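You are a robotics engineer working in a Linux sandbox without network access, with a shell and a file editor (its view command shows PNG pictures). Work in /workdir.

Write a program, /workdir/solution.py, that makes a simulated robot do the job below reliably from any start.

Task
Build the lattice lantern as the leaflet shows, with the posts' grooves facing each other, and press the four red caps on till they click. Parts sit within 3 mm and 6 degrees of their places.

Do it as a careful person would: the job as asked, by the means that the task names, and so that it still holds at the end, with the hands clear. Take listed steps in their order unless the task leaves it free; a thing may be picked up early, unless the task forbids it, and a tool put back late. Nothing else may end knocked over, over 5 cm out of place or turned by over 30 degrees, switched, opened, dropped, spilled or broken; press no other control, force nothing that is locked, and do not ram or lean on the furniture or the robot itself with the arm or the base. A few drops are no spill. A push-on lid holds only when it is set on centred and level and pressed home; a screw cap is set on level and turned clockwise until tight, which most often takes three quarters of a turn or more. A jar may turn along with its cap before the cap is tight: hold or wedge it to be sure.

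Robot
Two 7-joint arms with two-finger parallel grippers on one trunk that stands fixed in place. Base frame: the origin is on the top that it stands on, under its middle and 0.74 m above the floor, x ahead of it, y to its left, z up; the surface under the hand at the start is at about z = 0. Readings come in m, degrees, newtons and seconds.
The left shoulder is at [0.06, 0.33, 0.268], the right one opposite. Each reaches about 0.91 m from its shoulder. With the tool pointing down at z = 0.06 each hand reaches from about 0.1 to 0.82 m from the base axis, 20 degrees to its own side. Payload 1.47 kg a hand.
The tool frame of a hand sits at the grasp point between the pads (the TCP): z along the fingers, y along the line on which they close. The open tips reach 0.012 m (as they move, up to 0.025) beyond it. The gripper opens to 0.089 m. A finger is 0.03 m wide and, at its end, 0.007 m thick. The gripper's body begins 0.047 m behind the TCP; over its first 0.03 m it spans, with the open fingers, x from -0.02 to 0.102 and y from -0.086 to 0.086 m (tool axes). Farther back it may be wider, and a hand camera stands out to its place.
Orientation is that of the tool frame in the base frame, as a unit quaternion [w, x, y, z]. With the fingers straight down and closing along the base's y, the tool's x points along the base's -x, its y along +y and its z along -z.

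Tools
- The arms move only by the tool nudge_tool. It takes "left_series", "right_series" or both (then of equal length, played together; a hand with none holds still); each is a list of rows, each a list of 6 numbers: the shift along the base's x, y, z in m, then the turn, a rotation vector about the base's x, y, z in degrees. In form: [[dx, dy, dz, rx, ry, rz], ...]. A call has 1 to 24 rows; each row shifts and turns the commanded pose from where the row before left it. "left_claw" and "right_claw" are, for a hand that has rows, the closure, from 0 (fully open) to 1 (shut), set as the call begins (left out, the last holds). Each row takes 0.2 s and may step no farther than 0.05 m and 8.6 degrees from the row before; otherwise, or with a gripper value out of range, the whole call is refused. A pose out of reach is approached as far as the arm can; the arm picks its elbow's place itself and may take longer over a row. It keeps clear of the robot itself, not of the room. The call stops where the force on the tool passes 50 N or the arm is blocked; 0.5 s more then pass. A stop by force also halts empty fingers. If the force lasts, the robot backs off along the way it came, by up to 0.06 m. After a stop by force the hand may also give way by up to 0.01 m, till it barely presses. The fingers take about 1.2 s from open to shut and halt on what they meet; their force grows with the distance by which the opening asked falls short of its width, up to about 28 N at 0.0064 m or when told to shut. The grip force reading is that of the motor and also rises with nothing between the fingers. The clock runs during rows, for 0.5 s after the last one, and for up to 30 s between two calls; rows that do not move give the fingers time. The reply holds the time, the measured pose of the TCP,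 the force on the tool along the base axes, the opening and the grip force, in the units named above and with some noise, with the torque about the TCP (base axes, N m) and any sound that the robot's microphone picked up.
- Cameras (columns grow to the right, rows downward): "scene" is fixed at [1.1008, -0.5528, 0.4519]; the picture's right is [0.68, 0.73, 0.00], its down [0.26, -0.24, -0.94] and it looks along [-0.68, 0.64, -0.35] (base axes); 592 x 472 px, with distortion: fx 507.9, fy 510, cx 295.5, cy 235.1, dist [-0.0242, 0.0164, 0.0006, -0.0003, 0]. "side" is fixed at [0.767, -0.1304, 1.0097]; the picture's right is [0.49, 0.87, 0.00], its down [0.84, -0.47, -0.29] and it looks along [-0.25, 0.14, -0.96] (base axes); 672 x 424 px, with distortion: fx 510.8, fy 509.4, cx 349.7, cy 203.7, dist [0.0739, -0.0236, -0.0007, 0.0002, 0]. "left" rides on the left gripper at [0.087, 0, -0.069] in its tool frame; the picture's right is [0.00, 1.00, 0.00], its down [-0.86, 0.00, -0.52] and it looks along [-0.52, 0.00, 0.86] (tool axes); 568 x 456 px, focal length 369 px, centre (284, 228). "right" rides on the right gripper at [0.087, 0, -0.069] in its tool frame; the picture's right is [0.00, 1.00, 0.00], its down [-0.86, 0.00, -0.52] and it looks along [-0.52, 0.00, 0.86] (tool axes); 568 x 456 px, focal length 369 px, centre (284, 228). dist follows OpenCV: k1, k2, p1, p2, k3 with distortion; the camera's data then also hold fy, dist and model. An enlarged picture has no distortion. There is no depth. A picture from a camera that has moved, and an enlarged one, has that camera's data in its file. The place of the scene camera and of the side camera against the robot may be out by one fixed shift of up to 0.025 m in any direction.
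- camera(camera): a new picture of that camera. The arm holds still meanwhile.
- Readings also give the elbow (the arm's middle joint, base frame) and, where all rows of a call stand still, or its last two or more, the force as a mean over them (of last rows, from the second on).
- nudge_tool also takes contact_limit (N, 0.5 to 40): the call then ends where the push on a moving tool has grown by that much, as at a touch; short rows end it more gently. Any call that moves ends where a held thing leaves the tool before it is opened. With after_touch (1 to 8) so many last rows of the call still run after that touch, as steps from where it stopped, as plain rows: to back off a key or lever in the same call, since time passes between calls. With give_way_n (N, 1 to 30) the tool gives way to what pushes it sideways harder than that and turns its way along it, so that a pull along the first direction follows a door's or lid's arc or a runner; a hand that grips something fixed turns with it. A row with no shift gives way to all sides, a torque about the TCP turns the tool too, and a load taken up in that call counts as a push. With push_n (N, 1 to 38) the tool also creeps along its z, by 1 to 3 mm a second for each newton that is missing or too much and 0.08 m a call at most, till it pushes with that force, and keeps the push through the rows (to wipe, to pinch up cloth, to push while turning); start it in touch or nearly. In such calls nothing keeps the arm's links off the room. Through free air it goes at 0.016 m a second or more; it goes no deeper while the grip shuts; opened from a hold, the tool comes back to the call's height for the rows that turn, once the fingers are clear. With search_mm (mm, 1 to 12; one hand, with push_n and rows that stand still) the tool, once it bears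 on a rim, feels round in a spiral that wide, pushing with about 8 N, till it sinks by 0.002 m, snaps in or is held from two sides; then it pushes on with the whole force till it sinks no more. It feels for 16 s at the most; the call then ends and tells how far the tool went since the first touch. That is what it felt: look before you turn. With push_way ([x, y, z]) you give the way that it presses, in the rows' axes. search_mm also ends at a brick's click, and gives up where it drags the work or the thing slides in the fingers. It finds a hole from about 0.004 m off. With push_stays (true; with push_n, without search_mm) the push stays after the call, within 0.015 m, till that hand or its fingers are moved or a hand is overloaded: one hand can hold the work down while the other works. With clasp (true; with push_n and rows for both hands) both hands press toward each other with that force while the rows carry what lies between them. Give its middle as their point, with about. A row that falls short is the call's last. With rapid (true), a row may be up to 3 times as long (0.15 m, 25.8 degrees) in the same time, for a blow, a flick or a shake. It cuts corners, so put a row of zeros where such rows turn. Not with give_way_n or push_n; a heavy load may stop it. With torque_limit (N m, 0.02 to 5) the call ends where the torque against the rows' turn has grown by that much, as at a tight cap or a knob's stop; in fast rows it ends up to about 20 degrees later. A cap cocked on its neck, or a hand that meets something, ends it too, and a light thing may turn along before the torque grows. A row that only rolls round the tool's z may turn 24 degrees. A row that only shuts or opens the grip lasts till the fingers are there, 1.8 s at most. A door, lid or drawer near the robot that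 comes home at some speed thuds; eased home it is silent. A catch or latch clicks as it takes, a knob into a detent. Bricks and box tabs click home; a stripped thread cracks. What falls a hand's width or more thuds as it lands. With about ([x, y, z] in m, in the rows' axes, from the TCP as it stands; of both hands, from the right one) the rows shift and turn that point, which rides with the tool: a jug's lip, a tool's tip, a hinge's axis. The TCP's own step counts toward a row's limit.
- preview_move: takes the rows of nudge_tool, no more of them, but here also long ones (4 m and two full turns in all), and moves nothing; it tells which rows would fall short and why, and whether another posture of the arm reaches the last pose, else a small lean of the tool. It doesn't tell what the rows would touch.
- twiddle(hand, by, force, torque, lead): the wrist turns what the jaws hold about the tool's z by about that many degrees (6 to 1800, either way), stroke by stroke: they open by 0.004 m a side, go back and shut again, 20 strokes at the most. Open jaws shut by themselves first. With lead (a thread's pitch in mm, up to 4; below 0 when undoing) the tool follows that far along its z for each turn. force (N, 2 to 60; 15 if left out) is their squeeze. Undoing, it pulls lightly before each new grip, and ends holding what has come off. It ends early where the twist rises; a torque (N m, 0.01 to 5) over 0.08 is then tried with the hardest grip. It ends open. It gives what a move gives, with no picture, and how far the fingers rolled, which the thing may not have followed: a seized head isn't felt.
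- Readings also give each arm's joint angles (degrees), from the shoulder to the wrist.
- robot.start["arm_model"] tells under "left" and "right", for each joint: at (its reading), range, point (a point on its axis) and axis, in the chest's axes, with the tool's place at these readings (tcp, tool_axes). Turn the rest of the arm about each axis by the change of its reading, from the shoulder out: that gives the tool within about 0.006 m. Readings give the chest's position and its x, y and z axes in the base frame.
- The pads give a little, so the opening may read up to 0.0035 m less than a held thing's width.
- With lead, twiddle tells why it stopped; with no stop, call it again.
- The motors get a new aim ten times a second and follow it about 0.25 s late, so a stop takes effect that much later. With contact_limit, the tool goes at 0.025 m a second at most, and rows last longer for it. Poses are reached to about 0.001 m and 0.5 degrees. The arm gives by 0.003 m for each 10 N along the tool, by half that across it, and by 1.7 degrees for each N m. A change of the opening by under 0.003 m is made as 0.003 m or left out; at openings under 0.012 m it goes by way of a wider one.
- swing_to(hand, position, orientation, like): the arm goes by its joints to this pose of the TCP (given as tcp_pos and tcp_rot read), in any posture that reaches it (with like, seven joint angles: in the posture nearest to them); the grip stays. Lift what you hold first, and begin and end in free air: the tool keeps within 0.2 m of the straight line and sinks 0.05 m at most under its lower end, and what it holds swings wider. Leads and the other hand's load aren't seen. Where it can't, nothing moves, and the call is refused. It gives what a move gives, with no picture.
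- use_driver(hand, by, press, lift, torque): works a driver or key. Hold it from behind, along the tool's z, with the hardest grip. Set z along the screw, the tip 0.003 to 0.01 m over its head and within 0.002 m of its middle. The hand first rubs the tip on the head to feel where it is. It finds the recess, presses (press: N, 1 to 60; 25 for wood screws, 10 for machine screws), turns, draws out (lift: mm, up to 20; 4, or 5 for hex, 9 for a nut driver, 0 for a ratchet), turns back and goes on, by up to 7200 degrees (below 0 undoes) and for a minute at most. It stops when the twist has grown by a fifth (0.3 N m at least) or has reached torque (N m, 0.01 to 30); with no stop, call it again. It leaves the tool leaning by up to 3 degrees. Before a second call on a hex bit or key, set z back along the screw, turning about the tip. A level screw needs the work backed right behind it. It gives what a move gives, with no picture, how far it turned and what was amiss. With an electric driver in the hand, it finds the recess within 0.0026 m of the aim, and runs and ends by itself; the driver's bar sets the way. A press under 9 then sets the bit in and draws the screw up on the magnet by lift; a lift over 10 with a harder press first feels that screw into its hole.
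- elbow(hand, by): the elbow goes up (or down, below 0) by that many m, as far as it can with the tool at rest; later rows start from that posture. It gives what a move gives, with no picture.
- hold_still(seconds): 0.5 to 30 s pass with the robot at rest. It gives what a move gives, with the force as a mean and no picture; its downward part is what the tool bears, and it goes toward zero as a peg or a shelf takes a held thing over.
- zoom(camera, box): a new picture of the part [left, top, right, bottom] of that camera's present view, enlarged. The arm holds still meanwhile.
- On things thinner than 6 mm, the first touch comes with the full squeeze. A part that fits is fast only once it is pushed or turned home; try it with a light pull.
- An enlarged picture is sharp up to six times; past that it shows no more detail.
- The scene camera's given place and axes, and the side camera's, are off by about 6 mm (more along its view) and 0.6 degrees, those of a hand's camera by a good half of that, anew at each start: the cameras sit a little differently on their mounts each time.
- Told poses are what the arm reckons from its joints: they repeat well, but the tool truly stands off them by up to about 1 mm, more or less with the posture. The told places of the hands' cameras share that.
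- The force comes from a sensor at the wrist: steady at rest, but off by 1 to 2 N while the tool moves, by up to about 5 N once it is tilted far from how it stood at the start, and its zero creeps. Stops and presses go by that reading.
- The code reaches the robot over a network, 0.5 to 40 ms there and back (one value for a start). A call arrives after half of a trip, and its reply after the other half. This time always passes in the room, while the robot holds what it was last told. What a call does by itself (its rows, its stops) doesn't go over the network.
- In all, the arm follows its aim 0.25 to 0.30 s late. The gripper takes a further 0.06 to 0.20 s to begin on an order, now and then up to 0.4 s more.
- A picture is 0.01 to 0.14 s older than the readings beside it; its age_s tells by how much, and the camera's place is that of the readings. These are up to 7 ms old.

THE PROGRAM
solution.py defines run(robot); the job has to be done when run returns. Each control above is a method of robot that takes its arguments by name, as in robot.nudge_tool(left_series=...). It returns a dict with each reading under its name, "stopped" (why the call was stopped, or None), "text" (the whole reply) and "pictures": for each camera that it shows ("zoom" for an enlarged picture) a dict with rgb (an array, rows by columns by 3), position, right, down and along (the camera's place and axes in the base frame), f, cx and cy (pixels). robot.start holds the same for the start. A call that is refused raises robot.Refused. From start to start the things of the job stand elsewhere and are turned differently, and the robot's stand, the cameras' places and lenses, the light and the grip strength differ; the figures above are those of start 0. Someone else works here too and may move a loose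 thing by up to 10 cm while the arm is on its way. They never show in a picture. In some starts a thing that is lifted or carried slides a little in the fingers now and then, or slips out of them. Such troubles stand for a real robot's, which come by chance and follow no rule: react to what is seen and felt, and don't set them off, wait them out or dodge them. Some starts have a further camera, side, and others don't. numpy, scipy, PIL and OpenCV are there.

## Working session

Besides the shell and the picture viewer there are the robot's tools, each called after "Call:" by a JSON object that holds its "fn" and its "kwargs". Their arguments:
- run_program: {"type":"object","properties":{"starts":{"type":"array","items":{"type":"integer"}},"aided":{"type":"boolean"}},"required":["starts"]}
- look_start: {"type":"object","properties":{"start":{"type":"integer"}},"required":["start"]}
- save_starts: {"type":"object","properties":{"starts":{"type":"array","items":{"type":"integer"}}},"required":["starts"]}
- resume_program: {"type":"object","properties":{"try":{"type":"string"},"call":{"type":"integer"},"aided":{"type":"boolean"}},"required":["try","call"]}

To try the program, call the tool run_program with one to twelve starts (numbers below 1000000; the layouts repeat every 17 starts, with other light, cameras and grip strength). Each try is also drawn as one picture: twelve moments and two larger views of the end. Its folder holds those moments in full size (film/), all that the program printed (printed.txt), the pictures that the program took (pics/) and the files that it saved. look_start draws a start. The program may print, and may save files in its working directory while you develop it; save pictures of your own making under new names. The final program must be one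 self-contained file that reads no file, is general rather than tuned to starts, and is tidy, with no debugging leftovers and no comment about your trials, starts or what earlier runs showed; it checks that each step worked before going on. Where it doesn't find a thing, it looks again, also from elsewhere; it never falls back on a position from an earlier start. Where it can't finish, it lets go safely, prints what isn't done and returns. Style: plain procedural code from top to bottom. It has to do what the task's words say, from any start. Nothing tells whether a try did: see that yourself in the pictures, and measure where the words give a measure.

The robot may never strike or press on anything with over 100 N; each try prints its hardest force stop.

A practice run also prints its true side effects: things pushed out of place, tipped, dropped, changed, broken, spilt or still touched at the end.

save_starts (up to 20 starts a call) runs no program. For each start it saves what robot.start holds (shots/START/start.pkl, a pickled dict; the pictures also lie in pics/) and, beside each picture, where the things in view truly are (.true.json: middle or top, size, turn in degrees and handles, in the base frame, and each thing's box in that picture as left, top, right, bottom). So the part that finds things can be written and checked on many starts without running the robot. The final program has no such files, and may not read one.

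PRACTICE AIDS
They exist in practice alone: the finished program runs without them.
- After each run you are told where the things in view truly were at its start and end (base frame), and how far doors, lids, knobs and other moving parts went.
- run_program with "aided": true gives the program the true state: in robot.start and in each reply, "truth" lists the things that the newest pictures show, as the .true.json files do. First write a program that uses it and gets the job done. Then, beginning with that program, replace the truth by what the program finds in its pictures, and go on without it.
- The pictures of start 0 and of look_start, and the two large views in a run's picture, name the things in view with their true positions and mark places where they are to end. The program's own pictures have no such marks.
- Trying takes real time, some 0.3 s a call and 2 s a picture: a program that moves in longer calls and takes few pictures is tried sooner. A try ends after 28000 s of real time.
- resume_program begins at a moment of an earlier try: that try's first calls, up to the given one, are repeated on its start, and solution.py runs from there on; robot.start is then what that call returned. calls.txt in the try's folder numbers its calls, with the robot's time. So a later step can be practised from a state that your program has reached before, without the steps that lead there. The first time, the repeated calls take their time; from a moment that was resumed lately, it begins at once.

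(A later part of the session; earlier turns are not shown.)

```bash
cd /workdir && cat src/40_room.py src/50_move.py src/55_look.py
```

```text
# ---------------------------------------------------------------- keeping clear of things

def tool(hand):
    w, x, y, z = NOW[hand + "_tcp_rot"]
    pose = shift(*NOW[hand + "_tcp_pos"])
    pose[:3, :3] = Rotation.from_quat([x, y, z, w]).as_matrix()
    return pose


def joints_now(hand):
    return NOW[hand + "_joint angles"] * ARMS[hand]["sign"]


def other(hand):
    return HANDS[hand == "left"]


def standing(*but):
    """Kind and pose of each known thing that is not in a hand, but for the parts named."""
    left_out = [*but, *(ARMS[hand]["held"] for hand in HANDS)]
    return [(part["kind"], part["pose"]) for part in PARTS if all(part is not p for p in left_out)]


def arm_balls(hand, joints):
    """For each row of joint angles, the middles of balls that cover the arm from the shoulder to the wrist."""
    links = chain(ARMS[hand], joints)[:, ARM_BALLS[:, 0].astype(int)]
    return np.einsum("nkab,kb->nka", links[..., :3, :3], ARMS[hand]["balls"]) + links[..., :3, 3]


def map_room(hand, *but, parked=False):
    """Gathers points on all that this hand and its arm must keep clear of, with the other arm as it is or parked."""
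    idle = other(hand)
    joints = ARMS[idle]["rest"] if parked else joints_now(idle)
    column = [np.r_[place, z] for place in ((0.02, 0), ARMS[idle]["point"][0, :2]) for z in np.arange(0, 0.3, 0.05)]
    mast = [[0.02, 0, z] for z in np.arange(0.3, 0.9, 0.05)]
    balls = np.r_[arm_balls(idle, joints)[0], column, mast]
    ball = BALL * unit([way for way in np.array(list(np.ndindex(3, 3, 3))) - 1 if way.any()])
    gripper = carry(chain(ARMS[idle], joints)[0, 7], box_corners(hand_boxes(FULL_OPENING)))
    ROOM["cloud"] = np.concatenate([carry(pose, SHAPES[kind]["skin"]) for kind, pose in standing(*but)]
                                   + [(balls[:, None] + ball).reshape(-1, 3), gripper.reshape(-1, 3)])
    ROOM["tree"] = KDTree(ROOM["cloud"])


def arm_room(hand, joints):
    """For each row of joint angles, how far the arm stays from things, the table, the walls and its own hand."""
    balls = arm_balls(hand, joints)
    room = ROOM["tree"].query(balls, distance_upper_bound=BALL + 0.04)[0] - BALL
    room = np.minimum(room, balls[..., 2] - BALL - MAT_TOP - 0.01)
    local = carry(inv(ROOM["mat"]), balls)
    room = np.minimum(room, np.minimum(WALLS[0] + local[..., 0], WALLS[1] - local[..., 1]) - BALL).min(axis=1)
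    poses = chain(ARMS[hand], joints)[:, 7]
    room = np.minimum(room, norm(poses[:, :2, 3] - ARMS[hand]["point"][0, :2], axis=1) - 0.17)
    if not any(part["kind"] == "leaflet" for part in PARTS):
        room = np.minimum(room, 0.075 - balls[:, 0, 0])
    return room


def box_room(pose, boxes):
    """How far these boxes stay from things, up to 0.03."""
    points = (ROOM["cloud"] - pose[:3, 3]) @ pose[:3, :3]
    points = points[((points > boxes[:, 0].min(axis=0) - 0.03) & (points < boxes[:, 1].max(axis=0) + 0.03)).all(axis=1)]
    beyond = np.maximum(np.maximum(boxes[:, 0, None] - points, points - boxes[:, 1, None]), 0)
    return np.sqrt(np.einsum("ijk,ijk->ij", beyond, beyond).min(initial=0.03 ** 2))


def floor_room(pose, boxes):
    """How far these boxes stay above the table, the mat and whatever may lie on them unseen."""
    corners = carry(pose, box_corners(boxes))
    return (corners[..., 2] - np.maximum(ground(corners), ROOM["unknown up to"])).min()


def part_boxes(kind):
    return np.array([[body.min(axis=(0, 1)), body.max(axis=(0, 1))] for body in SHAPES[kind]["bodies"]])


def hand_room(hand, pose):
    """How far the hand as it is now, and what it holds, would stay from things at this pose."""
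    things = [(pose, hand_boxes(NOW[hand + "_width"]))]
    if ARMS[hand]["held"]:
        things.append((pose @ ARMS[hand]["hold"], part_boxes(ARMS[hand]["held"]["kind"])))
    return min(min(box_room(*thing), floor_room(*thing)) for thing in things)


def postures(hand, poses):
    """For each tool pose, joint angles that reach it with the arm clear, and how awkward they are (inf: none)."""
    poses = np.reshape(poses, (-1, 4, 4))
    best, cost = np.zeros((len(poses), 7)), np.full(len(poses), np.inf)
    near = norm(poses[:, :3, 3] - 0.25 * poses[:, :3, 2] - ARMS[hand]["point"][0], axis=1) < 0.76
    for roll, wrist_side in ((0, 1), (30, 1), (0, -1), (-30, 1), (60, 1), (30, -1), (-30, -1)):
        poor = np.flatnonzero(near & (cost > 0.5))
        if len(poor):
            guess = solve_arm(hand, poses[poor], first_guess(hand, poses[poor], roll * ARMS[hand]["side"], wrist_side))[0]
            joints, spare = solve_arm(hand, poses[poor], (guess + 180) % 360 - 180)
            awkward = np.maximum(1 - spare / 25, 0) + (joints[:, 4] / 170) ** 2 + abs(roll) / 200 + 0.3 * (wrist_side < 0)
            better = (spare > 0) & (awkward < cost[poor])
            better[better] = arm_room(hand, joints[better]) > 0.012
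            best[poor[better]], cost[poor[better]] = joints[better], awkward[better]
    return best, cost


def way_clear(hand, start, end):
    """Whether the arm can swing by its joints from one posture to another."""
    count = int(np.abs(end - start).max() / 3) + 3
    joints = np.linspace(start, end, count)
    poses = chain(ARMS[hand], joints)[:, 7]
    arm = arm_room(hand, joints)
    if arm.min() < min(0.008, arm[0] - 0.003, arm[-1] - 0.003):
        return False
    need = min(0.02, 0.8 * hand_room(hand, poses[0]), 0.8 * hand_room(hand, poses[-1]))
    return need > 0.003 and all(hand_room(hand, poses[i]) > need
                                for i in sorted(range(1, count - 1), key=lambda i: abs(i - count / 2)))


def route(hand, start, end):
    """Postures to swing through on the way to the end one: none if the way is clear, else lifted ones."""
    def lifted(joints, degrees):
        shoulder = min(degrees, max(joints[1] + 40, 0))
        return joints - [0, shoulder, 0, degrees - shoulder, 0, 0, 0]

    routes = [[]] + [[lifted((start + end) / 2, degrees)] for degrees in (12, 25)]
    routes += [[lifted(start, a), lifted(end, b)] for a, b in ((12, 12), (12, 28), (28, 12), (28, 28), (45, 45))]
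    routes += [[lifted(start, 25), ARMS[hand]["rest"], lifted(end, 25)]]
    for stops in routes:
        stops = [start] + stops + [end]
        if all(way_clear(hand, a, b) for a, b in zip(stops, stops[1:])):
            return stops[1:]
    return None


# ---------------------------------------------------------------- moving

class Setback(Exception):
    """A step did not work; the part is tried again."""


def call(name, **arguments):
    try:
        reply = getattr(NOW["robot"], name)(**arguments)
    except NOW["robot"].Refused as refusal:
        raise Setback(f"a move was refused: {refusal}") from None
    NOW.update(reply)
    return reply


def nudge(hand, rows, **options):
    """Plays rows of shifts and turns. Returns whether they were stopped."""
    for first in range(0, len(rows), 24):
        if call("nudge_tool", **{hand + "_series": np.array(rows[first:first + 24], float).tolist()}, **options)["stopped"]:
            return True
    return False


def step_to(hand, pose):
    """The shift and the turn (degrees) from the tool's measured pose to this one, in the base's axes."""
    now = tool(hand)
    return np.r_[pose[:3, 3] - now[:3, 3], Rotation.from_matrix(pose[:3, :3] @ now[:3, :3].T).as_rotvec(degrees=True)]


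def slide(hand, pose, speed=0.1, **options):
    """Moves straight to a pose. Returns whether something stopped it."""
    step = step_to(hand, pose)
    count = int(max(norm(step[:3]) / (0.2 * speed), norm(step[3:]) / 5)) + 1
    return nudge(hand, [step / count] * count, **options)


def travel(hand, pose, joints=None):
    """Brings the tool to a pose through free air: straight if it is near, else by a swing."""
    distance, angle = gap(tool(hand), pose)
    if distance < 0.13 and angle < 12 and (joints is None or np.abs(joints - joints_now(hand)).max() < 35):
        ends = min(hand_room(hand, tool(hand)), hand_room(hand, pose), 0.01)
        if all(hand_room(hand, tool(hand) @ twist(untwist(inv(tool(hand)) @ pose) * k / 6)) > 0.7 * ends for k in range(1, 6)):
            if slide(hand, pose) or gap(tool(hand), pose)[0] > 0.005:
                raise Setback("the arm was stopped on its way")
            return
    if joints is None:
        (joints,), (cost,) = postures(hand, pose)
        if cost == np.inf:
            raise Setback("a pose is out of reach")
    stops = route(hand, joints_now(hand), joints)
    if stops is None:
        raise Setback("no clear way was found")
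    for stop in stops:
        goal = pose if stop is stops[-1] else chain(ARMS[hand], stop)[0, 7]
        x, y, z, w = Rotation.from_matrix(goal[:3, :3]).as_quat().tolist()
        if call("swing_to", hand=hand, position=goal[:3, 3].tolist(), orientation=[w, x, y, z],
                like=(stop * ARMS[hand]["sign"]).tolist())["stopped"]:
            raise Setback("the arm was stopped on its way")


def open_to(hand, width):
    if abs(NOW[hand + "_width"] - width) > 0.001:
        nudge(hand, [[0] * 6], **{hand + "_claw": float(np.clip(1 - width / FULL_OPENING, 0, 1))})


def park(hand):
    if np.abs(joints_now(hand) - ARMS[hand]["rest"]).max() > 5:
        map_room(hand)
        travel(hand, chain(ARMS[hand], ARMS[hand]["rest"])[0, 7], ARMS[hand]["rest"])


def take_turn(hand, *but):
    """Gets the other arm out of this one's way."""
    park(other(hand))
    map_room(hand, *but)


# ---------------------------------------------------------------- looking

def to_view(picture):
    pose = shift(*picture["position"])
    pose[:3, :3] = Rotation.from_matrix(np.transpose([picture["right"], picture["down"], picture["along"]])).as_matrix()
    return dict(pose=pose, f=picture["f"], centre=np.array([picture["cx"], picture["cy"]]) - 0.5,
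                image=np.float32(picture["rgb"]), clear=np.ones(picture["rgb"].shape[:2], np.float32), held=[])


def mount_view(view, margin=0.002):
    """Places a hand camera's view by the present mount, and masks the fingers out."""
    mount = ARMS[view["hand"]]["mount"]
    view["pose"] = view["tool"] @ mount
    view["clear"] = np.pad(np.ones(np.subtract(view["image"].shape[:2], 4), np.float32), 2)
    for corners in box_corners(hand_boxes(view["width"])[:8] + [[-margin], [margin]]):
        pixels = project(dict(view, pose=mount), corners)[0]
        cv2.fillConvexPoly(view["clear"], cv2.convexHull(np.clip(pixels, -3e4, 3e4).astype(np.int32)), 0)
    return view


def snap(hand, points=None):
    """A picture from a hand's camera, enlarged to these points if any are given."""
    nudge(hand, [[0] * 6])
    arm = ARMS[hand]
    if points is None:
        picture = call("camera", camera=hand)["pictures"][hand]
    else:
        pixels = np.clip(project(dict(arm["lens"], pose=tool(hand) @ arm["mount"]), points)[0], 0, arm["size"])
        half = np.clip((np.ptp(pixels, axis=0) / arm["size"]).max() / 2 + 0.04, 0.09, 0.5) * arm["size"]
        middle = np.clip((pixels.min(axis=0) + pixels.max(axis=0)) / 2, half, arm["size"] - half)
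        picture = call("zoom", camera=hand, box=np.rint([*(middle - half), *(middle + half)]).astype(int).tolist())["pictures"]["zoom"]
    view = to_view(picture)
    pose = view["pose"] @ inv(TOLD_MOUNT)
    pose[:3, 3] = tool(hand)[:3, 3]
    view.update(hand=hand, tool=pose, width=NOW[hand + "_width"])
    if arm["held"]:
        view["held"] = [(arm["held"]["kind"], pose @ arm["hold"])]
    view["call"] = NOW["calls"]  #DBG
    return mount_view(view, 0.002 if arm["calibrated"] else 0.006)


def aimed(hand, point, distance, yaw, pitch):
    """The tool pose from which the camera looks at a point from this distance."""
    pose = pointing(yaw, pitch)
    return shift(*(point - carry(pose @ ARMS[hand]["mount"], [0, 0, distance]))) @ pose


def snap_from(choices, drawbacks):
    """A picture from the best of these (hand, pose) that can be reached, or None."""
    costs = np.array(drawbacks, float)
    for number, (hand, pose) in enumerate(choices):
        map_room(hand, parked=True)
        costs[number] += (postures(hand, pose)[1][0] + 2 * norm(pose[:2, 3] - ARMS[hand]["point"][0, :2])
                          if hand_room(hand, pose) > 0.015 else np.inf)
    for number in np.argsort(costs)[:np.isfinite(costs).sum()]:
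        hand, pose = choices[number]
        try:
            take_turn(hand)
            if not ARMS[hand]["held"]:
                open_to(hand, FULL_OPENING)
            travel(hand, pose)
            return snap(hand)
        except Setback as setback:
            dbg("snap_from", setback)  #DBG
            continue
    return None


def survey(variant=0):
    """Pictures of the whole work area from above. Other variants look from other places."""
    views = []
    yaw = heading(ROOM["mat"]) + 180 + (0, 50, -50)[variant % 3]
    for across, along, pitch in ((-0.25, 0.13, -5), (0.06, 0.13, 31), (0.05, 0.37, 31), (-0.07, 0.3, 25),
                                 (-0.25, -0.1, -5), (0.06, -0.1, 31), (0.05, -0.35, 31), (-0.07, -0.28, 25)):
        point = carry(ROOM["mat"], [across, along + (0, 0.09, -0.09)[variant % 3], 0])
        views.append(snap_from([(hand, aimed(hand, point, 0.56 if pitch < 0 else 0.46, yaw, pitch - less))
                                for hand in HANDS for less in (0, 12)], [0, 1, 0, 1]))
    return [view for view in views if view]


def calibrate(hand, part):
    """Finds where the hand's camera truly sits, from pictures of a part taken all round it."""
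    arm, kind, pose = ARMS[hand], part["kind"], part["pose"]
    middle = carry(pose, SHAPES[kind]["middle"])
    outward = np.degrees(np.arctan2(*(middle - arm["point"][0])[1::-1]))
    views = [snap_from([(hand, aimed(hand, middle, distance, outward + yaw, pitch + tilt))
                        for distance, tilt in ((0.29, 0), (0.35, 0), (0.32, -12), (0.32, 12))], [0, 0.3, 0.6, 0.6])
             for yaw, pitch in ((180, 19), (180, -12), (235, 12), (305, 12), (125, 12), (55, 12))]
    views = [view for view in views if view]
    pivot = shift(*middle)

    def misfit(x):
        mount, moved = arm["mount"] @ twist(x[:6]), pose @ twist(x[6:])
        return np.concatenate([x[:6] / np.repeat([0.006, 0.012], 3)] + [
            weight @ untwist(inv(pivot) @ view["pose"] @ inv(view["tool"] @ mount) @ moved @ inv(found) @ pivot)
            for view, found, weight in sightings])

    for margin, doubt in ((0.006, (6, 6, 6, 1, 1, 1.5)), (0.002, (1.5, 1.5, 1.5, 0.4, 0.4, 0.4))):
        sightings = []
        for view in views:
            motion, support, information = fit([mount_view(view, margin)], [(kind, pose)], standing(part), doubt, pivot)
            scatter = 0.1 * inv(information) + np.diag(np.repeat([0.00015, 0.0005], 3) ** 2)
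            if support > 0.5:
                sightings.append((view, motion @ pose, np.linalg.cholesky(inv(scatter)).T))
        if len(sightings) < 4:
            return
        result = least_squares(misfit, np.zeros(12), x_scale=1e-3, loss="soft_l1")
        arm["mount"], pose = arm["mount"] @ twist(result.x[:6]), pose @ twist(result.x[6:])
    arm["calibrated"] = np.std(result.fun) < 2.5
    dbg("calibrated", hand, len(sightings), len(views), np.std(result.fun), mmdeg(inv(TOLD_MOUNT) @ arm["mount"]), "part", mmdeg(pose))  #DBG


def take_stock(views, kinds):
    """Replaces what is known of the loose parts of these kinds by what the views show."""
    PARTS[:] = [part for part in PARTS if part["kind"] not in kinds or "seat" in part
                or any(part is arm["held"] for arm in ARMS.values())]
    for kind in kinds:
        missing = COUNTS[kind] - sum(part["kind"] == kind for part in PARTS)
        if missing:
            area = (ROOM["mat"] @ shift(-0.25), (0.1, 0.15)) if kind == "leaflet" else (ROOM["mat"], MAT_HALF + 0.12)
            poses = find(views, kind, missing, standing(), *area)
            PARTS.extend(dict(kind=kind, pose=squared(kind, pose)) for pose in poses)
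            for pose in poses if kind + " rack" in SHAPES and ARMS["left"]["calibrated"] else []:
                rack = shift(*pose[:2, 3], MAT_TOP) @ turn("z", heading(ROOM["mat"]))
                if pose[2, 2] > 0.9 and all(gap(rack, known)[0] > 0.01 for _, known in standing()):
                    PARTS.append(dict(kind=kind + " rack", pose=rack))
            dbg("stock", kind, len(poses), "of", missing, *[mmdeg(p) for p in poses])  #DBG


def get_ready(robot):
    """Lifts the hands, calibrates their cameras and finds the parts."""
    NOW.update(robot.start, robot=robot)
    make_shapes()
    make_grips()
    for hand in HANDS:
        view = to_view(robot.start["pictures"][hand])
        ARMS[hand] = dict(read_arm(robot.start, hand), mount=TOLD_MOUNT, calibrated=False, held=None, shunned=[],
                          lens=dict(f=view["f"], centre=view["centre"]), size=np.array(view["image"].shape[1::-1]))
    ROOM.update({"mat": find_mat([to_view(picture) for picture in robot.start["pictures"].values()],
                                 shift(0.45), 0.4, np.arange(-90, 90, 3)), "unknown up to": 0.27})
    if ROOM["mat"] is None:
        ROOM["mat"] = shift(0.45)
    for hand in HANDS:
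        slide(hand, shift(z=max(0.38 - tool(hand)[2, 3], 0)) @ tool(hand))
    for hand in HANDS:
        park(hand)
    views = survey()
    for hand in HANDS:
        tone = np.concatenate([tones(view["image"])[::4, ::4] for view in views if view["hand"] == hand]
                              + [tones(np.float32(robot.start["pictures"][hand]["rgb"]))[::4, ::4]])
        ARMS[hand]["mat tone"] = np.median(tone[greenish(tone)], axis=0)
    ROOM["mat"] = find_mat(views, ROOM["mat"], 0.06, np.arange(-5, 5.1, 0.5))
    take_stock(views, ("frame", "base", "post", "panel", "leaflet"))
    ROOM["unknown up to"] = 0.07
    for hand in HANDS[::-1]:
        boards = [part for part in PARTS if part["kind"] in ("base", "frame")]
        calibrate(hand, min(boards, key=lambda part: norm(part["pose"][:3, 3] - ARMS[hand]["point"][0])))
    views = [mount_view(view) for view in views]
    NOW["dbg survey"] = [_slim(v) for v in views]  #DBG
    ROOM["mat"] = find_mat(views, ROOM["mat"], 0.03, np.arange(-1, 1.1, 0.25))
    take_stock(views, tuple(COUNTS))
    ROOM["unknown up to"] = 0
```

```bash
cd /workdir && cat src/60_plan.py dev3.py logv.py simplan.py off.py build.sh
```

```text
# ---------------------------------------------------------------- planning how a part gets to its seat

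def built():
    """The base and the parts that are built onto it."""
    return [part for part in PARTS if part["kind"] == "base" or "seat" in part]


def loose(kind):
    return [part for part in PARTS if part["kind"] == kind and "seat" not in part]


def free_seats(kind):
    """For each empty seat of this kind, by its number, the poses in which a part fills it."""
    base, step = loose("base")[0]["pose"], STEPS[kind]
    taken = [part["seat"] for part in PARTS if part["kind"] == kind and "seat" in part]
    return {seat: np.array([base @ turn("z", 90 * seat) @ shift(*step["at"]) @ turn("z", yaw)
                            for yaw in range(0, 360, step["same"])])
            for seat in range(COUNTS[kind]) if seat not in taken}


def squared(kind, pose):
    """The pose of a round part, rolled about its axis to a set turn; that of any other part as it is."""
    if kind not in ("cup", "candle", "cap"):
        return pose
    x = carry(inv(pose), pose[:3, 3] + (ROOM["mat"][:3, 0] if abs(pose[2, 2]) > 0.98 else [0, 0, 1]))
    return pose @ turn("z", np.degrees(np.arctan2(x[1], x[0])))


def make_grips():
    """Lists each part's grips: its pose in the hand, the tool's pose as it closes on it, the width and a cost."""
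    facings = dict(r=[turn("z", yaw) for yaw in range(0, 360, 30)], x=[turn("z", 90), turn("z", -90)],
                   y=[np.eye(4), turn("z", 180)], z=[turn("x", 90), turn("x", -90)])
    for kind, table in GRIPS.items():
        grips = SHAPES[kind]["grips"] = []
        for (axis, width, centre, depths, asides), quarter in product(table, range(4 if kind == "frame" else 1)):
            middle = turn("z", 90 * quarter) @ shift(*np.divide(centre, 1000))
            for facing, pitch, depth, aside in product(facings[axis], range(0, 360, 15), depths, asides):
                at, back = middle @ facing @ turn("y", pitch), shift(aside / 1000, 0, depth / 1000 - finger_tip(width / 1000))
                hold = inv(at @ back)
                cost = 0.6 * (depth != depths[0]) + abs(centre[0]) / 40
                grips += [dict(hold=hold, grab=at @ turn("x", lean) @ back, width=width / 1000, cost=cost + abs(lean) / 15)
                          for lean in ((0,) if axis == "r" or kind != "rail" else (0, 15, -15))]


def swept_hand(width, back=BACK):
    """The boxes that the hand sweeps as it draws back along the fingers."""
    return hand_boxes(width) - [[0, 0, back], [0, 0, 0]]


def access(hand, poses, height):
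    """The cost of working at each tool pose, and the joint angles there, drawn back from it and lifted from it."""
    joints, cost = postures(hand, poses)
    found = [joints]
    for beyond in (poses @ shift(z=-BACK), shift(z=height) @ poses):
        reached, moved = np.flatnonzero(np.isfinite(cost)), joints.copy()
        if len(reached):
            moved[reached], spare = solve_arm(hand, beyond[reached], joints[reached])
            smooth = np.abs(moved - joints)[reached].max(axis=1) < 55
            cost[reached] += np.where(smooth & (spare > 0) & (arm_room(hand, moved[reached]) > 0.01),
                                      np.maximum(1 - spare / 15, 0), np.inf)
        found.append(moved)
    for shunned in ARMS[hand]["shunned"]:
        cost += 1.5 * (np.abs(poses - shunned).max(axis=(1, 2)) < 0.1)
    return cost + 2.5 * (1 + poses[:, 2, 2]), found


def in_sight(hand, pose, point):
    """Whether nothing stands between the camera, at this tool pose, and a point."""
    line = np.linspace(point, (pose @ ARMS[hand]["mount"])[:3, 3], 24)[3:]
    return ROOM["tree"].query(line)[0].min() > 0.008


def pickings(hand, kind, pose):
    """The ways in which this hand can take a part that lies at this pose."""
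    ways = []
    for grip in SHAPES[kind]["grips"]:
        if pose[2, :3] @ grip["grab"][:3, 2] > -0.65:
            continue
        grab = pose @ grip["grab"]
        if floor_room(grab, hand_boxes(grip["width"])) < 0.001:
            continue
        for play in (0.024, 0.014, 0.007):
            opening = grip["width"] + play
            room = box_room(grab, swept_hand(opening)) if floor_room(grab, hand_boxes(opening)) > 0.001 else 0
            if room > play / 5:
                cost = grip["cost"] + max(1 - room / 0.008, 0) + 0.004 / play + 3 * abs(grab[2, 1])
                cost += 2 * (not in_sight(hand, grab @ shift(z=-BACK), carry(grab, [0, 0, 0.01])))
                ways.append(dict(grip, hand=hand, opening=opening, cost=cost))
                break
    if not ways:
        return []
    costs, (_, back, _) = access(hand, np.array([pose @ way["grab"] for way in ways]), 0.06)
    return [dict(way, cost=way["cost"] + cost, joints=joints) for way, cost, joints in zip(ways, costs, back) if cost < np.inf]


def placing(hand, hold, width, goals, depth, drop):
    """The best way to set a held part into one of these poses, or None: the goal, and how far above it to let go."""
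    goals = goals[(goals @ inv(hold))[:, 2, 2] < 0.1]
    if not len(goals):
        return None
    poses = goals @ inv(hold)
    costs, (_, _, above) = access(hand, poses, depth + HOVER)
    best, hand_out = dict(cost=np.inf), swept_hand(width + RELEASE)
    for number in np.argsort(costs):
        for rise in np.arange(0, drop + 0.001, 0.002):
            cost, pose = costs[number] + rise * 100, shift(z=rise) @ poses[number]
            if cost >= best["cost"]:
                break
            room = box_room(pose, hand_out) if floor_room(pose, hand_out) > 0.0005 else 0
            if room > 0.001 and all(box_room(shift(z=z) @ pose, hand_boxes(width)) > 0.001 for z in (0.015, 0.03, 0.05)):
                cost += max(1 - room / 0.006, 0) + 1.5 * (pose[2, 0] < -0.8)
                best = min(best, dict(cost=cost, goal=goals[number], rise=rise, joints=above[number]), key=cost_of)
    return best if best["cost"] < np.inf else None


def cost_of(way):
    return way["cost"]


def seating(hand, kind, hold, width):
    """For each free seat that this hand can fill with a part so held, the best way."""
    ways = {seat: placing(hand, hold, width, goals, STEPS[kind]["depth"], STEPS[kind]["drop"])
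            for seat, goals in free_seats(kind).items()}
    return {seat: way for seat, way in ways.items() if way}


def transfers(kind, part, pose, known):
    """The ways to take the part from this pose, each with the seats that it can then be put into, and their costs."""
    ways = []
    for hand in HANDS:
        map_room(hand, part, parked=True)
        for way in sorted(pickings(hand, kind, pose), key=cost_of)[:24]:
            key = (hand, way["hold"].tobytes())
            if key not in known:
                known[key] = seating(hand, kind, way["hold"], way["width"])
            ways += [dict(way, part=part, seat=seat, cost=way["cost"] + then["cost"]) for seat, then in known[key].items()]
            ways.append(dict(way, part=part, seat=None, cost=way["cost"] + DETOUR))
    return ways


def choose(kind):
    """The next transfer of a part of this kind, chosen so that the others can follow; None if none can be taken."""
    parts, seats, known = loose(kind), list(free_seats(kind)), {}
    table = []
    for part in parts:
        ways = transfers(kind, part, part["pose"], known)
        table.append([min((way for way in ways if way["seat"] in (seat, None)), key=cost_of, default=dict(cost=100 * DETOUR))
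                      for seat in seats])
    rows, columns = linear_sum_assignment([[way["cost"] for way in row] for row in table])
    way = min((table[row][column] for row, column in zip(rows, columns)), key=cost_of)
    return way if "part" in way else None


def stopover(hand):
    """A way to lay the held part down on a free spot from which it can be taken to a seat, or None."""
    arm, known = ARMS[hand], {}
    part, kind = arm["held"], arm["held"]["kind"]
    map_room(hand, parked=True)
    spots = grid(ROOM["mat"], MAT_HALF - SHAPES[kind]["radius"] - 0.02, 0.02).reshape(-1, 3) + [0, 0, MAT_TOP]
    room = KDTree(ROOM["cloud"][ROOM["cloud"][:, 2] < 0.1, :2]).query(spots[:, :2])[0] - SHAPES[kind]["radius"]
    reach = np.max([norm(spots - ARMS[side]["point"][0], axis=1) for side in HANDS], axis=0)
    merit = np.where(room > 0.02, 3 * np.minimum(room, 0.06) - reach, -np.inf)
    rests = [resting(kind, tilt) for tilt, _, _ in SHAPES[kind]["rests"][kind in ("post", "panel"):]]
    rests += [resting(kind, turn("x", -90))] * (kind == "rail")
    for _ in range(4):
        if merit.max() == -np.inf:
            break
        spot = spots[merit.argmax()]
        merit[norm(spots - spot, axis=1) < 0.06] = -np.inf
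        ways = []
        for rest, yaw in product(rests, range(0, 360, 45)):
            rolls = range(0, 360, 30 if kind in ("cup", "candle", "cap") else 360)
            goals = np.array([shift(*spot) @ turn("z", yaw) @ rest @ turn("z", roll) for roll in rolls])
            map_room(hand, parked=True)
            way = placing(hand, arm["hold"], arm["width"], goals, 0.02, 0.004)
            if way:
                onward = min(map(cost_of, transfers(kind, part, squared(kind, way["goal"]), known)), default=np.inf)
                ways += [dict(way, cost=way["cost"] + onward)] * int(onward < DETOUR)
        if ways:
            return min(ways, key=cost_of)
    return None



# ================= development only
import pickle, time as _time, traceback as _tb
np.set_printoptions(precision=1,suppress=True,linewidth=220)
NOW['calls']=0; FITS=[]; CALLS=[]; EVENTS=[]
def mmdeg(T):
    x=untwist(T); return '(%.1f %.1f %.1f|%.2f %.2f %.2f)'%(*(x[:3]*1e3),*np.degrees(x[3:]))
def dbg(*a):
    with open('dbg.txt','a') as f: print('[%d %.0fs]'%(NOW['calls'],NOW.get('time_s',0)),*[round(float(x),4) if isinstance(x,(float,np.floating)) else x for x in a],file=f)
_call=call
def call(name,**k):
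    NOW['calls']+=1
    try: r=_call(name,**k)
    except Exception as e:
        dbg('REFUSED',name,e); raise
    CALLS.append((NOW['calls'],name,k,{a:b for a,b in r.items() if a not in('pictures','arm_model')}))
    if 'truth' in r: NOW['truth']=r['truth']
    if r.get('stopped') and 'as much as was asked' not in r['stopped']: dbg('STOPPED',name,r['stopped'])
    for a in r:
        if 'sound' in a or 'heard' in a: dbg('SOUND',a,r[a])
    if name in('nudge_tool','swing_to') and 'left_joint angles' in r and 'left' in ARMS and 'tree' in ROOM:
        lf=[p for p in PARTS if p['kind']=='leaflet']
        if lf:
            d=norm(carry(lf[0]['pose'],SHAPES['leaflet']['skin'])[:,None]-arm_balls('left',joints_now('left'))[0][None],axis=2).min()-BALL
            if d<0.006: dbg('NEAR LEAFLET',d,joints_now('left'))
    return r
_fit=fit
def _slim(v): return {a:b for a,b in v.items() if a in('pose','f','centre','hand','tool','width','held','call')}
def fit(views,items,others,spread,pivot=None,**k):
    r=_fit(views,items,others,spread,pivot,**k)
    FITS.append(dict(at=NOW['calls'],who=_tb.extract_stack(limit=2)[0].name,views=[_slim(v) for v in views],items=items,others=others,spread=spread,pivot=pivot,result=r)); return r
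def dump():
    pickle.dump(dict(fits=FITS,calls=CALLS,arms=ARMS,parts=PARTS,mat=ROOM.get('mat'),events=EVENTS,survey=NOW.get('dbg survey')),open('log.pkl','wb'))
_run=run
def run(robot):
    t=_time.time()
    try: _run(robot)
    except Exception: print(_tb.format_exc())
    dump(); print('real',round(_time.time()-t),'cpu',round(_time.process_time()),'calls',NOW['calls'],'sim',NOW.get('time_s'))
exec(open('/workdir/off.py').read())
def dbg(*a): print(*a)
def mmdeg(T):
    x=untwist(T); return '(%.1f %.1f %.1f|%.2f %.2f %.2f)'%(*(x[:3]*1e3),*np.degrees(x[3:]))
def open_log(run):
    global LOG,RUN
    RUN=run if '/' in run else sorted(glob.glob('/workdir/runs/%s*'%run))[-1]
    LOG=pickle.load(open(RUN+'/log.pkl','rb')); ARMS.update(LOG['arms']); ROOM['mat']=LOG['mat']; _V.clear(); return LOG
_V={}
def picfile(n):
    fs=sorted(glob.glob(RUN+'/pics/*.png'),key=lambda f:int(f.split('/')[-1].split('_')[0])); fs=[f for f in fs if not f.split('/')[-1].startswith('000')]
    pics=[c[0] for c in LOG['calls'] if c[1] in('camera','zoom')]
    return fs[pics.index(n)+len(fs)-len(pics)]
def full(v):
    v=dict(v); v['image']=np.float32(cv2.imread(picfile(v['call']))[...,::-1])
    a=ARMS[v['hand']]; keep=a['mount']; a['mount']=inv(v['tool'])@v['pose']; mount_view(v); a['mount']=keep
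    return v
def calls(a=0,b=10**9):
    for n,name,k,r in LOG['calls']:
        if a<=n<=b:
            h=k.get('hand') or k.get('camera') or ('left' if 'left_series' in k else 'right')
            s=''
            if name=='nudge_tool':
                R=np.array(k[h+'_series']); s='%d rows sum %s'%(len(R),np.r_[R.sum(0)[:3]*1e3,R.sum(0)[3:]].round(1).tolist())+''.join(' %s=%s'%(x,np.round(y,3)) for x,y in k.items() if 'series' not in x)
            if name=='swing_to': s='like %s'%np.round(k['like']).astype(int).tolist()
            if h+'_tcp_pos' in r: s+=' -> %s F%s M%s w%.1f'%((np.array(r[h+'_tcp_pos'])*1e3).round(1).tolist(),r[h+'_contact_force'],r[h+'_moment'],r[h+'_width']*1e3)+(' q%s'%np.round(r[h+'_joint angles']).astype(int).tolist() if name=='swing_to' else '')
            print(n,name[:5],h[0],s,(r.get('stopped') or '')[-60:])
# offline: plan the whole build on a logged survey
exec(open('/workdir/logv.py').read())
def dbg(*a): pass
make_grips()
def load(run):
    open_log(run); V=[full(v) for v in LOG['survey']]
    st=pickle.load(open('/workdir/shots/1/start.pkl','rb'))
    for h in HANDS:
        ARMS[h].update(read_arm(st,h),shunned=[],held=None,calibrated=True)
        NOW[h+'_joint angles']=ARMS[h]['rest']*ARMS[h]['sign']; NOW[h+'_width']=FULL_OPENING
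    PARTS[:]=[]; ROOM['unknown up to']=0; take_stock(V,tuple(COUNTS)); return V
def pitch(T): return round(np.degrees(np.arccos(-T[2,2])))
def simulate():
  for kind in STEPS:
    while free_seats(kind):
        t=time.time()
        if not loose(kind): print(kind,'missing'); break
        w=choose(kind); t=time.time()-t
        if w is None:
            print(kind,'NO PICK',[mmdeg(p['pose']) for p in loose(kind)]); p=loose(kind)[0]; s,g=next(iter(free_seats(kind).items())); p.update(seat=s,pose=g[0]); continue
        h,p=w['hand'],w['part']; g=p['pose']@w['grab']; A=ARMS[h]
        map_room(h,parked=True); NOW[h+'_width']=FULL_OPENING; r0=route(h,A['rest'],w['joints'])
        A.update(held=p,hold=w['hold'],width=w['width']); map_room(h,parked=True); NOW[h+'_width']=w['width']
        t2=time.time(); pl=seating(h,kind,w['hold'],w['width']).get(w['seat']) if w['seat'] is not None else stopover(h); t2=time.time()-t2
        if pl is None: print(kind,'NO PLACE'); s,gg=next(iter(free_seats(kind).items())); p.update(seat=s,pose=gg[0]); A['held']=None; continue
        for up in (0.15,0.12,0.09,0.06):
            j,sp=solve_arm(h,shift(z=up)@g,w['joints'])
            if sp[0]>0: break
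        r1=route(h,j[0],pl['joints'])
        print('%s %s seat %s cost %.1f pitch %d>%d open %.0f rise %.0f routes %s %s q%s>%s %.1fs %.1fs'%(kind,h[0],w['seat'],w['cost'],pitch(g),pitch(pl['goal']@inv(w['hold'])),(w['opening']-w['width'])*1e3,pl['rise']*1e3,r0 and len(r0),r1 and len(r1),w['joints'].round().astype(int).tolist(),pl['joints'].round().astype(int).tolist(),t,t2))
        A['held']=None; p['pose']=squared(kind,pl['goal'])
        if w['seat'] is not None: p['seat']=w['seat']
if __name__=='__main__':
  for r in sys.argv[1:]:
    print('==',r); load(r); simulate()
# offline helpers: exec the sources, load logs
import glob,pickle,time,sys
for f in sorted(glob.glob('/workdir/src/*.py')): exec(compile(open(f).read(),f,'exec'))
np.set_printoptions(precision=2,suppress=True,linewidth=200)
make_shapes(); DEBUG=[]
def tool_of(r,h):
    q=r[h+'_tcp_rot']; T=shift(*r[h+'_tcp_pos']); T[:3,:3]=Rotation.from_quat([*q[1:],q[0]]).as_matrix(); return T
def log_views(run):
    out=[]
    for n,k,r in pickle.load(open(run+'/log.pkl','rb')):
        if n in('zoom','camera') and k['camera'] in HANDS:
            h=k['camera']; c=r['pictures']['zoom' if n=='zoom' else h]
            P=shift(*c['position']); P[:3,:3]=Rotation.from_matrix(np.array([c['right'],c['down'],c['along']]).T).as_matrix()
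            im=c['rgb'].astype(np.float32); clear=np.ones(im.shape[:2],np.float32)
            out.append(dict(held=[],hand=h,pose=P,told=P.copy(),f=c['f'],centre=np.array([c['cx'],c['cy']])-0.5,image=im,clear=clear,tool=tool_of(r,h),width=r[h+'_width'],truth=r.get('truth'),r=r,zoom=n=='zoom'))
    for h in HANDS:
        t=np.concatenate([tones(v['image'])[::4,::4].reshape(-1,3) for v in out if v['hand']==h] or [np.zeros((1,3))])
        ARMS.setdefault(h,{})['mat tone']=np.median(t[greenish(t)],axis=0)
    return out
def draw(view,items,others=[],s=2,crop=None,col=(0,255,255)):
    im=cv2.resize(view['image'][...,::-1].astype(np.uint8),None,fx=s,fy=s,interpolation=cv2.INTER_CUBIC)
    allp=[]
    for it in items:
        p,px,nr,ol,_=visible_edges(view,[it],[o for o in others+items if o is not it])
        for q,o in zip(px,ol):
            u=((q+.5)*s-.5); cv2.circle(im,(int(round(u[0]*16)),int(round(u[1]*16))),8,col if o else (255,128,0),-1,cv2.LINE_AA,4)
        allp.append(px)
    if crop and len(np.concatenate(allp)):
        px=np.concatenate(allp); a=np.maximum((px.min(0)-crop)*s,0).astype(int); b=((px.max(0)+crop)*s).astype(int); im=im[a[1]:b[1],a[0]:b[0]]
    return im
from rect import tile
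KIND={'oak lantern base':'base','red candle cup':'cup','battery candle':'candle','grooved walnut post':'post','lattice panel':'panel','maple rail':'rail','oak top frame':'frame'}
def truth_items(truth):
    out=[]
    for t in truth:
        k=KIND.get(t['name'])
        if k is None: continue
        out.append((k,shift(*t['centre'])@turn('z',t['yaw']+(0 if k!='post' else 0))@shift(*-SHAPES[k]['middle'])))
    return out
NOM=shift(0.087,0,-0.069)@turn('y',-31.14)@turn('z',90)
def finger_mask(view,mount,grow):
    clear=np.ones(view['image'].shape[:2],np.uint8)
    boxes=hand_boxes(view['width'])[:8]+np.array([[-grow],[grow]])
    for c in box_corners(boxes):
        px=project(dict(view,pose=mount),c)[0]
        cv2.fillConvexPoly(clear,cv2.convexHull(np.clip(px,-3e4,3e4).astype(np.int32)),0)
    clear[[0,1,-1,-2]]=0; clear[:,[0,1,-1,-2]]=0
    return clear.astype(np.float32)
def remount(view,mount,grow=0.002):
    T=view['told'].copy()@inv(NOM); T[:3,3]=view['tool'][:3,3]; view['T']=T
    view['pose']=T@mount; view['clear']=finger_mask(view,mount,grow)
def calibrate(obs,mount,B):
    def res(x):
        X=mount@twist(x[:6]); Bn=B@twist(np.r_[x[6:]])
        out=[x[:6]/np.r_[[0.006]*3,[0.012]*3]]
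        for T,P,Bi,pivot,W in obs:
            out.append(W@untwist(inv(pivot)@P@inv(T@X)@Bn@inv(Bi)@pivot))
        return np.concatenate(out)
    s=least_squares(res,np.zeros(12),x_scale=1e-3)
    cov=inv(s.jac.T@s.jac)
    return mount@twist(s.x[:6]),B@twist(s.x[6:]),s.fun[6:].reshape(-1,6),np.sqrt(np.diag(cov))
def calib_views(W,kind,B):
    mount=NOM
    for rnd in range(2):
        obs=[]; sups=[]
        for v in W:
            remount(v,mount,(0.006,0.002)[rnd])
            pivot=shift(*carry(B,SHAPES[kind]['middle']))
            m,sup,info=fit([v],[(kind,B)],[],([4,4,5,1,1,1],[1,1,1,.3,.3,.3])[rnd],pivot)
            cov=inv(info)*0.3**2+np.diag(np.r_[[0.00015]*3,[0.0005]*3]**2)
            obs.append((v['T'],v['pose'],m@B,pivot,np.linalg.cholesky(inv(cov)).T)); sups.append(sup); v['own']=m@B
        mount,B,r,sd=calibrate(obs,mount,B)
    for v in W: remount(v,mount)
    return mount,B
def residuals(views,kind,pose,others=[],reach=7):
    """rows: local xyz (mm), outward normal local, offset mm, strength, outline"""
    out=[]
    for v in views:
        pts,px,nr,ol,_=visible_edges(v,[(kind,pose)],others)
        e=edge_evidence(v,[(kind,pose)],others,pose,reach)
        if e is None: continue
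        sl,st,off,ol,pix=e; k=(st/(1+(off*pix[:,None]/0.0015)**2)).argmax(1); r=np.arange(len(k))
        out.append(np.c_[carry(inv(pose),pts)*1e3,unit(sl[:,:3]),off[r,k]*pix*1e3,st[r,k],ol])
    return np.concatenate(out)
#!/bin/sh
cd /workdir; cat src/*.py ${1:-} dev3.py > solution.py; python -m py_compile solution.py && wc -l solution.py
```

View /workdir/start0/pics/000_scene.png

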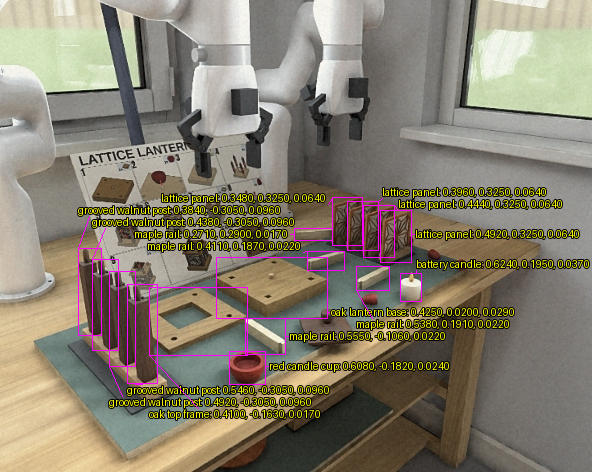

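```bash
cd /workdir && ls -lt v | head -80; ls runs; cat rect.py mont.py
```

```text
total 15284
-rw-r--r-- 1 agent agent  956259 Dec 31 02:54 a.png
-rw-r--r-- 1 agent agent 1038465 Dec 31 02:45 b.png
-rw-r--r-- 1 agent agent 3170523 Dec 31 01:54 side1.png
-rw-r--r-- 1 agent agent 3743358 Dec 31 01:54 side0.png
-rw-r--r-- 1 agent agent 3240070 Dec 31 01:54 scene1.png
-rw-r--r-- 1 agent agent 3487751 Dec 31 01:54 scene0.png
002_start1
003_start1
004_start1
005_start1
006_start1
007_start17
007_start20
007_start21
007_start24
007_start25
007_start27
007_start29
007_start30
008_start1
009_start1
010_start1
010_start13
011_start0
011_start10
011_start12
011_start13
011_start15
011_start4
011_start7
011_start8
import json,numpy as np,cv2,pickle
from scipy.spatial.transform import Rotation
def load(f):
    c=json.load(open(f.replace('.png','.json'))); c={k:np.array(v) if isinstance(v,list) else v for k,v in c.items()}; c['rgb']=cv2.imread(f); return c
def ray(c,u,v): return c['along']+c['right']*(u-c['cx'])/c['f']+c['down']*(v-c['cy'])/c['f']
def onz(c,u,v,z): r=ray(c,u,v); return c['position']+r*(z-c['position'][2])/r[2]
def proj(c,P):
    d=np.array(P)-c['position']; z=d@c['along']; return np.stack([c['cx']+c['f']*(d@c['right'])/z,c['cy']+c['f']*(d@c['down'])/z],-1)
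def rect(c,O,ex,ey,xr,yr,ppm,tick=10,gamma=1):
    xs=np.arange(xr[0],xr[1],1/ppm); ys=np.arange(yr[1],yr[0],-1/ppm)
    P=np.array(O)+(xs[None,:,None]*np.array(ex)+ys[:,None,None]*np.array(ey))/1000
    u=proj(c,P).astype(np.float32); im=cv2.remap(c['rgb'],u[...,0],u[...,1],cv2.INTER_CUBIC)
    im=(255*(im/255.)**gamma).astype(np.uint8); o=im.copy()
    for x in range(int(np.ceil(xr[0]/tick))*tick,int(xr[1]),tick):
        i=int(round((x-xr[0])*ppm)); cv2.line(o,(i,0),(i,len(im)),(0,255,255),1)
    for y in range(int(np.ceil(yr[0]/tick))*tick,int(yr[1]),tick):
        i=int(round((yr[1]-y)*ppm)); cv2.line(o,(0,i),(im.shape[1],i),(0,255,255),1)
    im=cv2.addWeighted(im,.72,o,.28,0)
    for x in range(int(np.ceil(xr[0]/tick))*tick,int(xr[1]),tick): cv2.putText(im,str(x),(int((x-xr[0])*ppm)+1,10),0,.35,(0,255,255))
    for y in range(int(np.ceil(yr[0]/tick))*tick,int(yr[1]),tick): cv2.putText(im,str(y),(0,int((yr[1]-y)*ppm)-1),0,.35,(0,255,255))
    return im
def shots(run):
    out=[]
    for n,k,r in pickle.load(open(run+'/log.pkl','rb')):
        if n in('zoom','camera'):
            c=dict(r['pictures']['zoom' if n=='zoom' else k['camera']]); c['rgb']=c['rgb'][...,::-1].copy()
            for h in('left','right'):
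                q=r[h+'_tcp_rot']; T=np.eye(4); T[:3,3]=r[h+'_tcp_pos']; T[:3,:3]=Rotation.from_quat([*q[1:],q[0]]).as_matrix(); c[h+'T']=T; c[h+'w']=r[h+'_width']
            out.append(c)
    return out
def tile(ims,n,f):
    rows=[]
    for i in range(0,len(ims),n):
        r=ims[i:i+n]; H=max(a.shape[0] for a in r); rows.append(np.hstack([np.pad(a,((0,H-a.shape[0]),(0,4),(0,0))) for a in r]))
    W=max(a.shape[1] for a in rows); cv2.imwrite(f,np.vstack([np.pad(a,((0,4),(0,W-a.shape[1]),(0,0))) for a in rows]))
import sys
from PIL import Image
out=sys.argv[1]; n=int(sys.argv[2]); sc=float(sys.argv[3]); fs=sys.argv[4:]
ims=[Image.open(f).convert('RGB') for f in fs]
ims=[i.resize((int(i.width*sc),int(i.height*sc)),Image.LANCZOS) for i in ims]
W=max(i.width for i in ims);H=max(i.height for i in ims)
M=Image.new('RGB',(W*n,H*((len(ims)+n-1)//n)))
for k,i in enumerate(ims): M.paste(i,(k%n*W,k//n*H))
M.save(out)
```

```bash
cd /workdir && ls runs/002_start1/pics runs/003_start1/pics runs/004_start1/pics | grep png | tr '\n' ' '; python mont.py v/a.png 5 0.5 $(ls runs/002_start1/pics/*.png | grep -v /000_)
```

```text
000_left.png 000_right.png 000_scene.png 000_side.png 002_zoom.png 003_zoom.png 004_zoom.png 005_zoom.png 006_zoom.png 000_left.png 000_right.png 000_scene.png 000_side.png 003_zoom.png 005_zoom.png 006_right.png 009_right.png 011_zoom.png 013_zoom.png 015_right.png 016_zoom.png 019_zoom.png 021_zoom.png 025_zoom.png 027_zoom.png 028_left.png 030_left.png 000_left.png 000_right.png 000_scene.png 000_side.png 005_left.png 008_left.png 012_left.png 015_left.png 016_zoom.png 018_left.png 019_zoom.png 020_right.png 028_right.png 030_left.png 031_zoom.png 033_zoom.png 
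```

View /workdir/v/a.png

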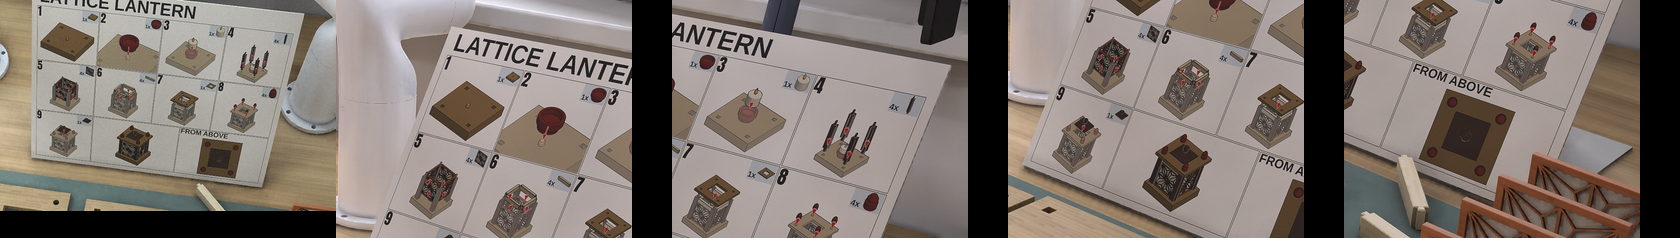

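```bash
cd /workdir && python mont.py v/a.png 6 0.45 $(ls runs/003_start1/pics/*.png runs/004_start1/pics/*.png | grep -v /000_)
```

```text
(no output)
```

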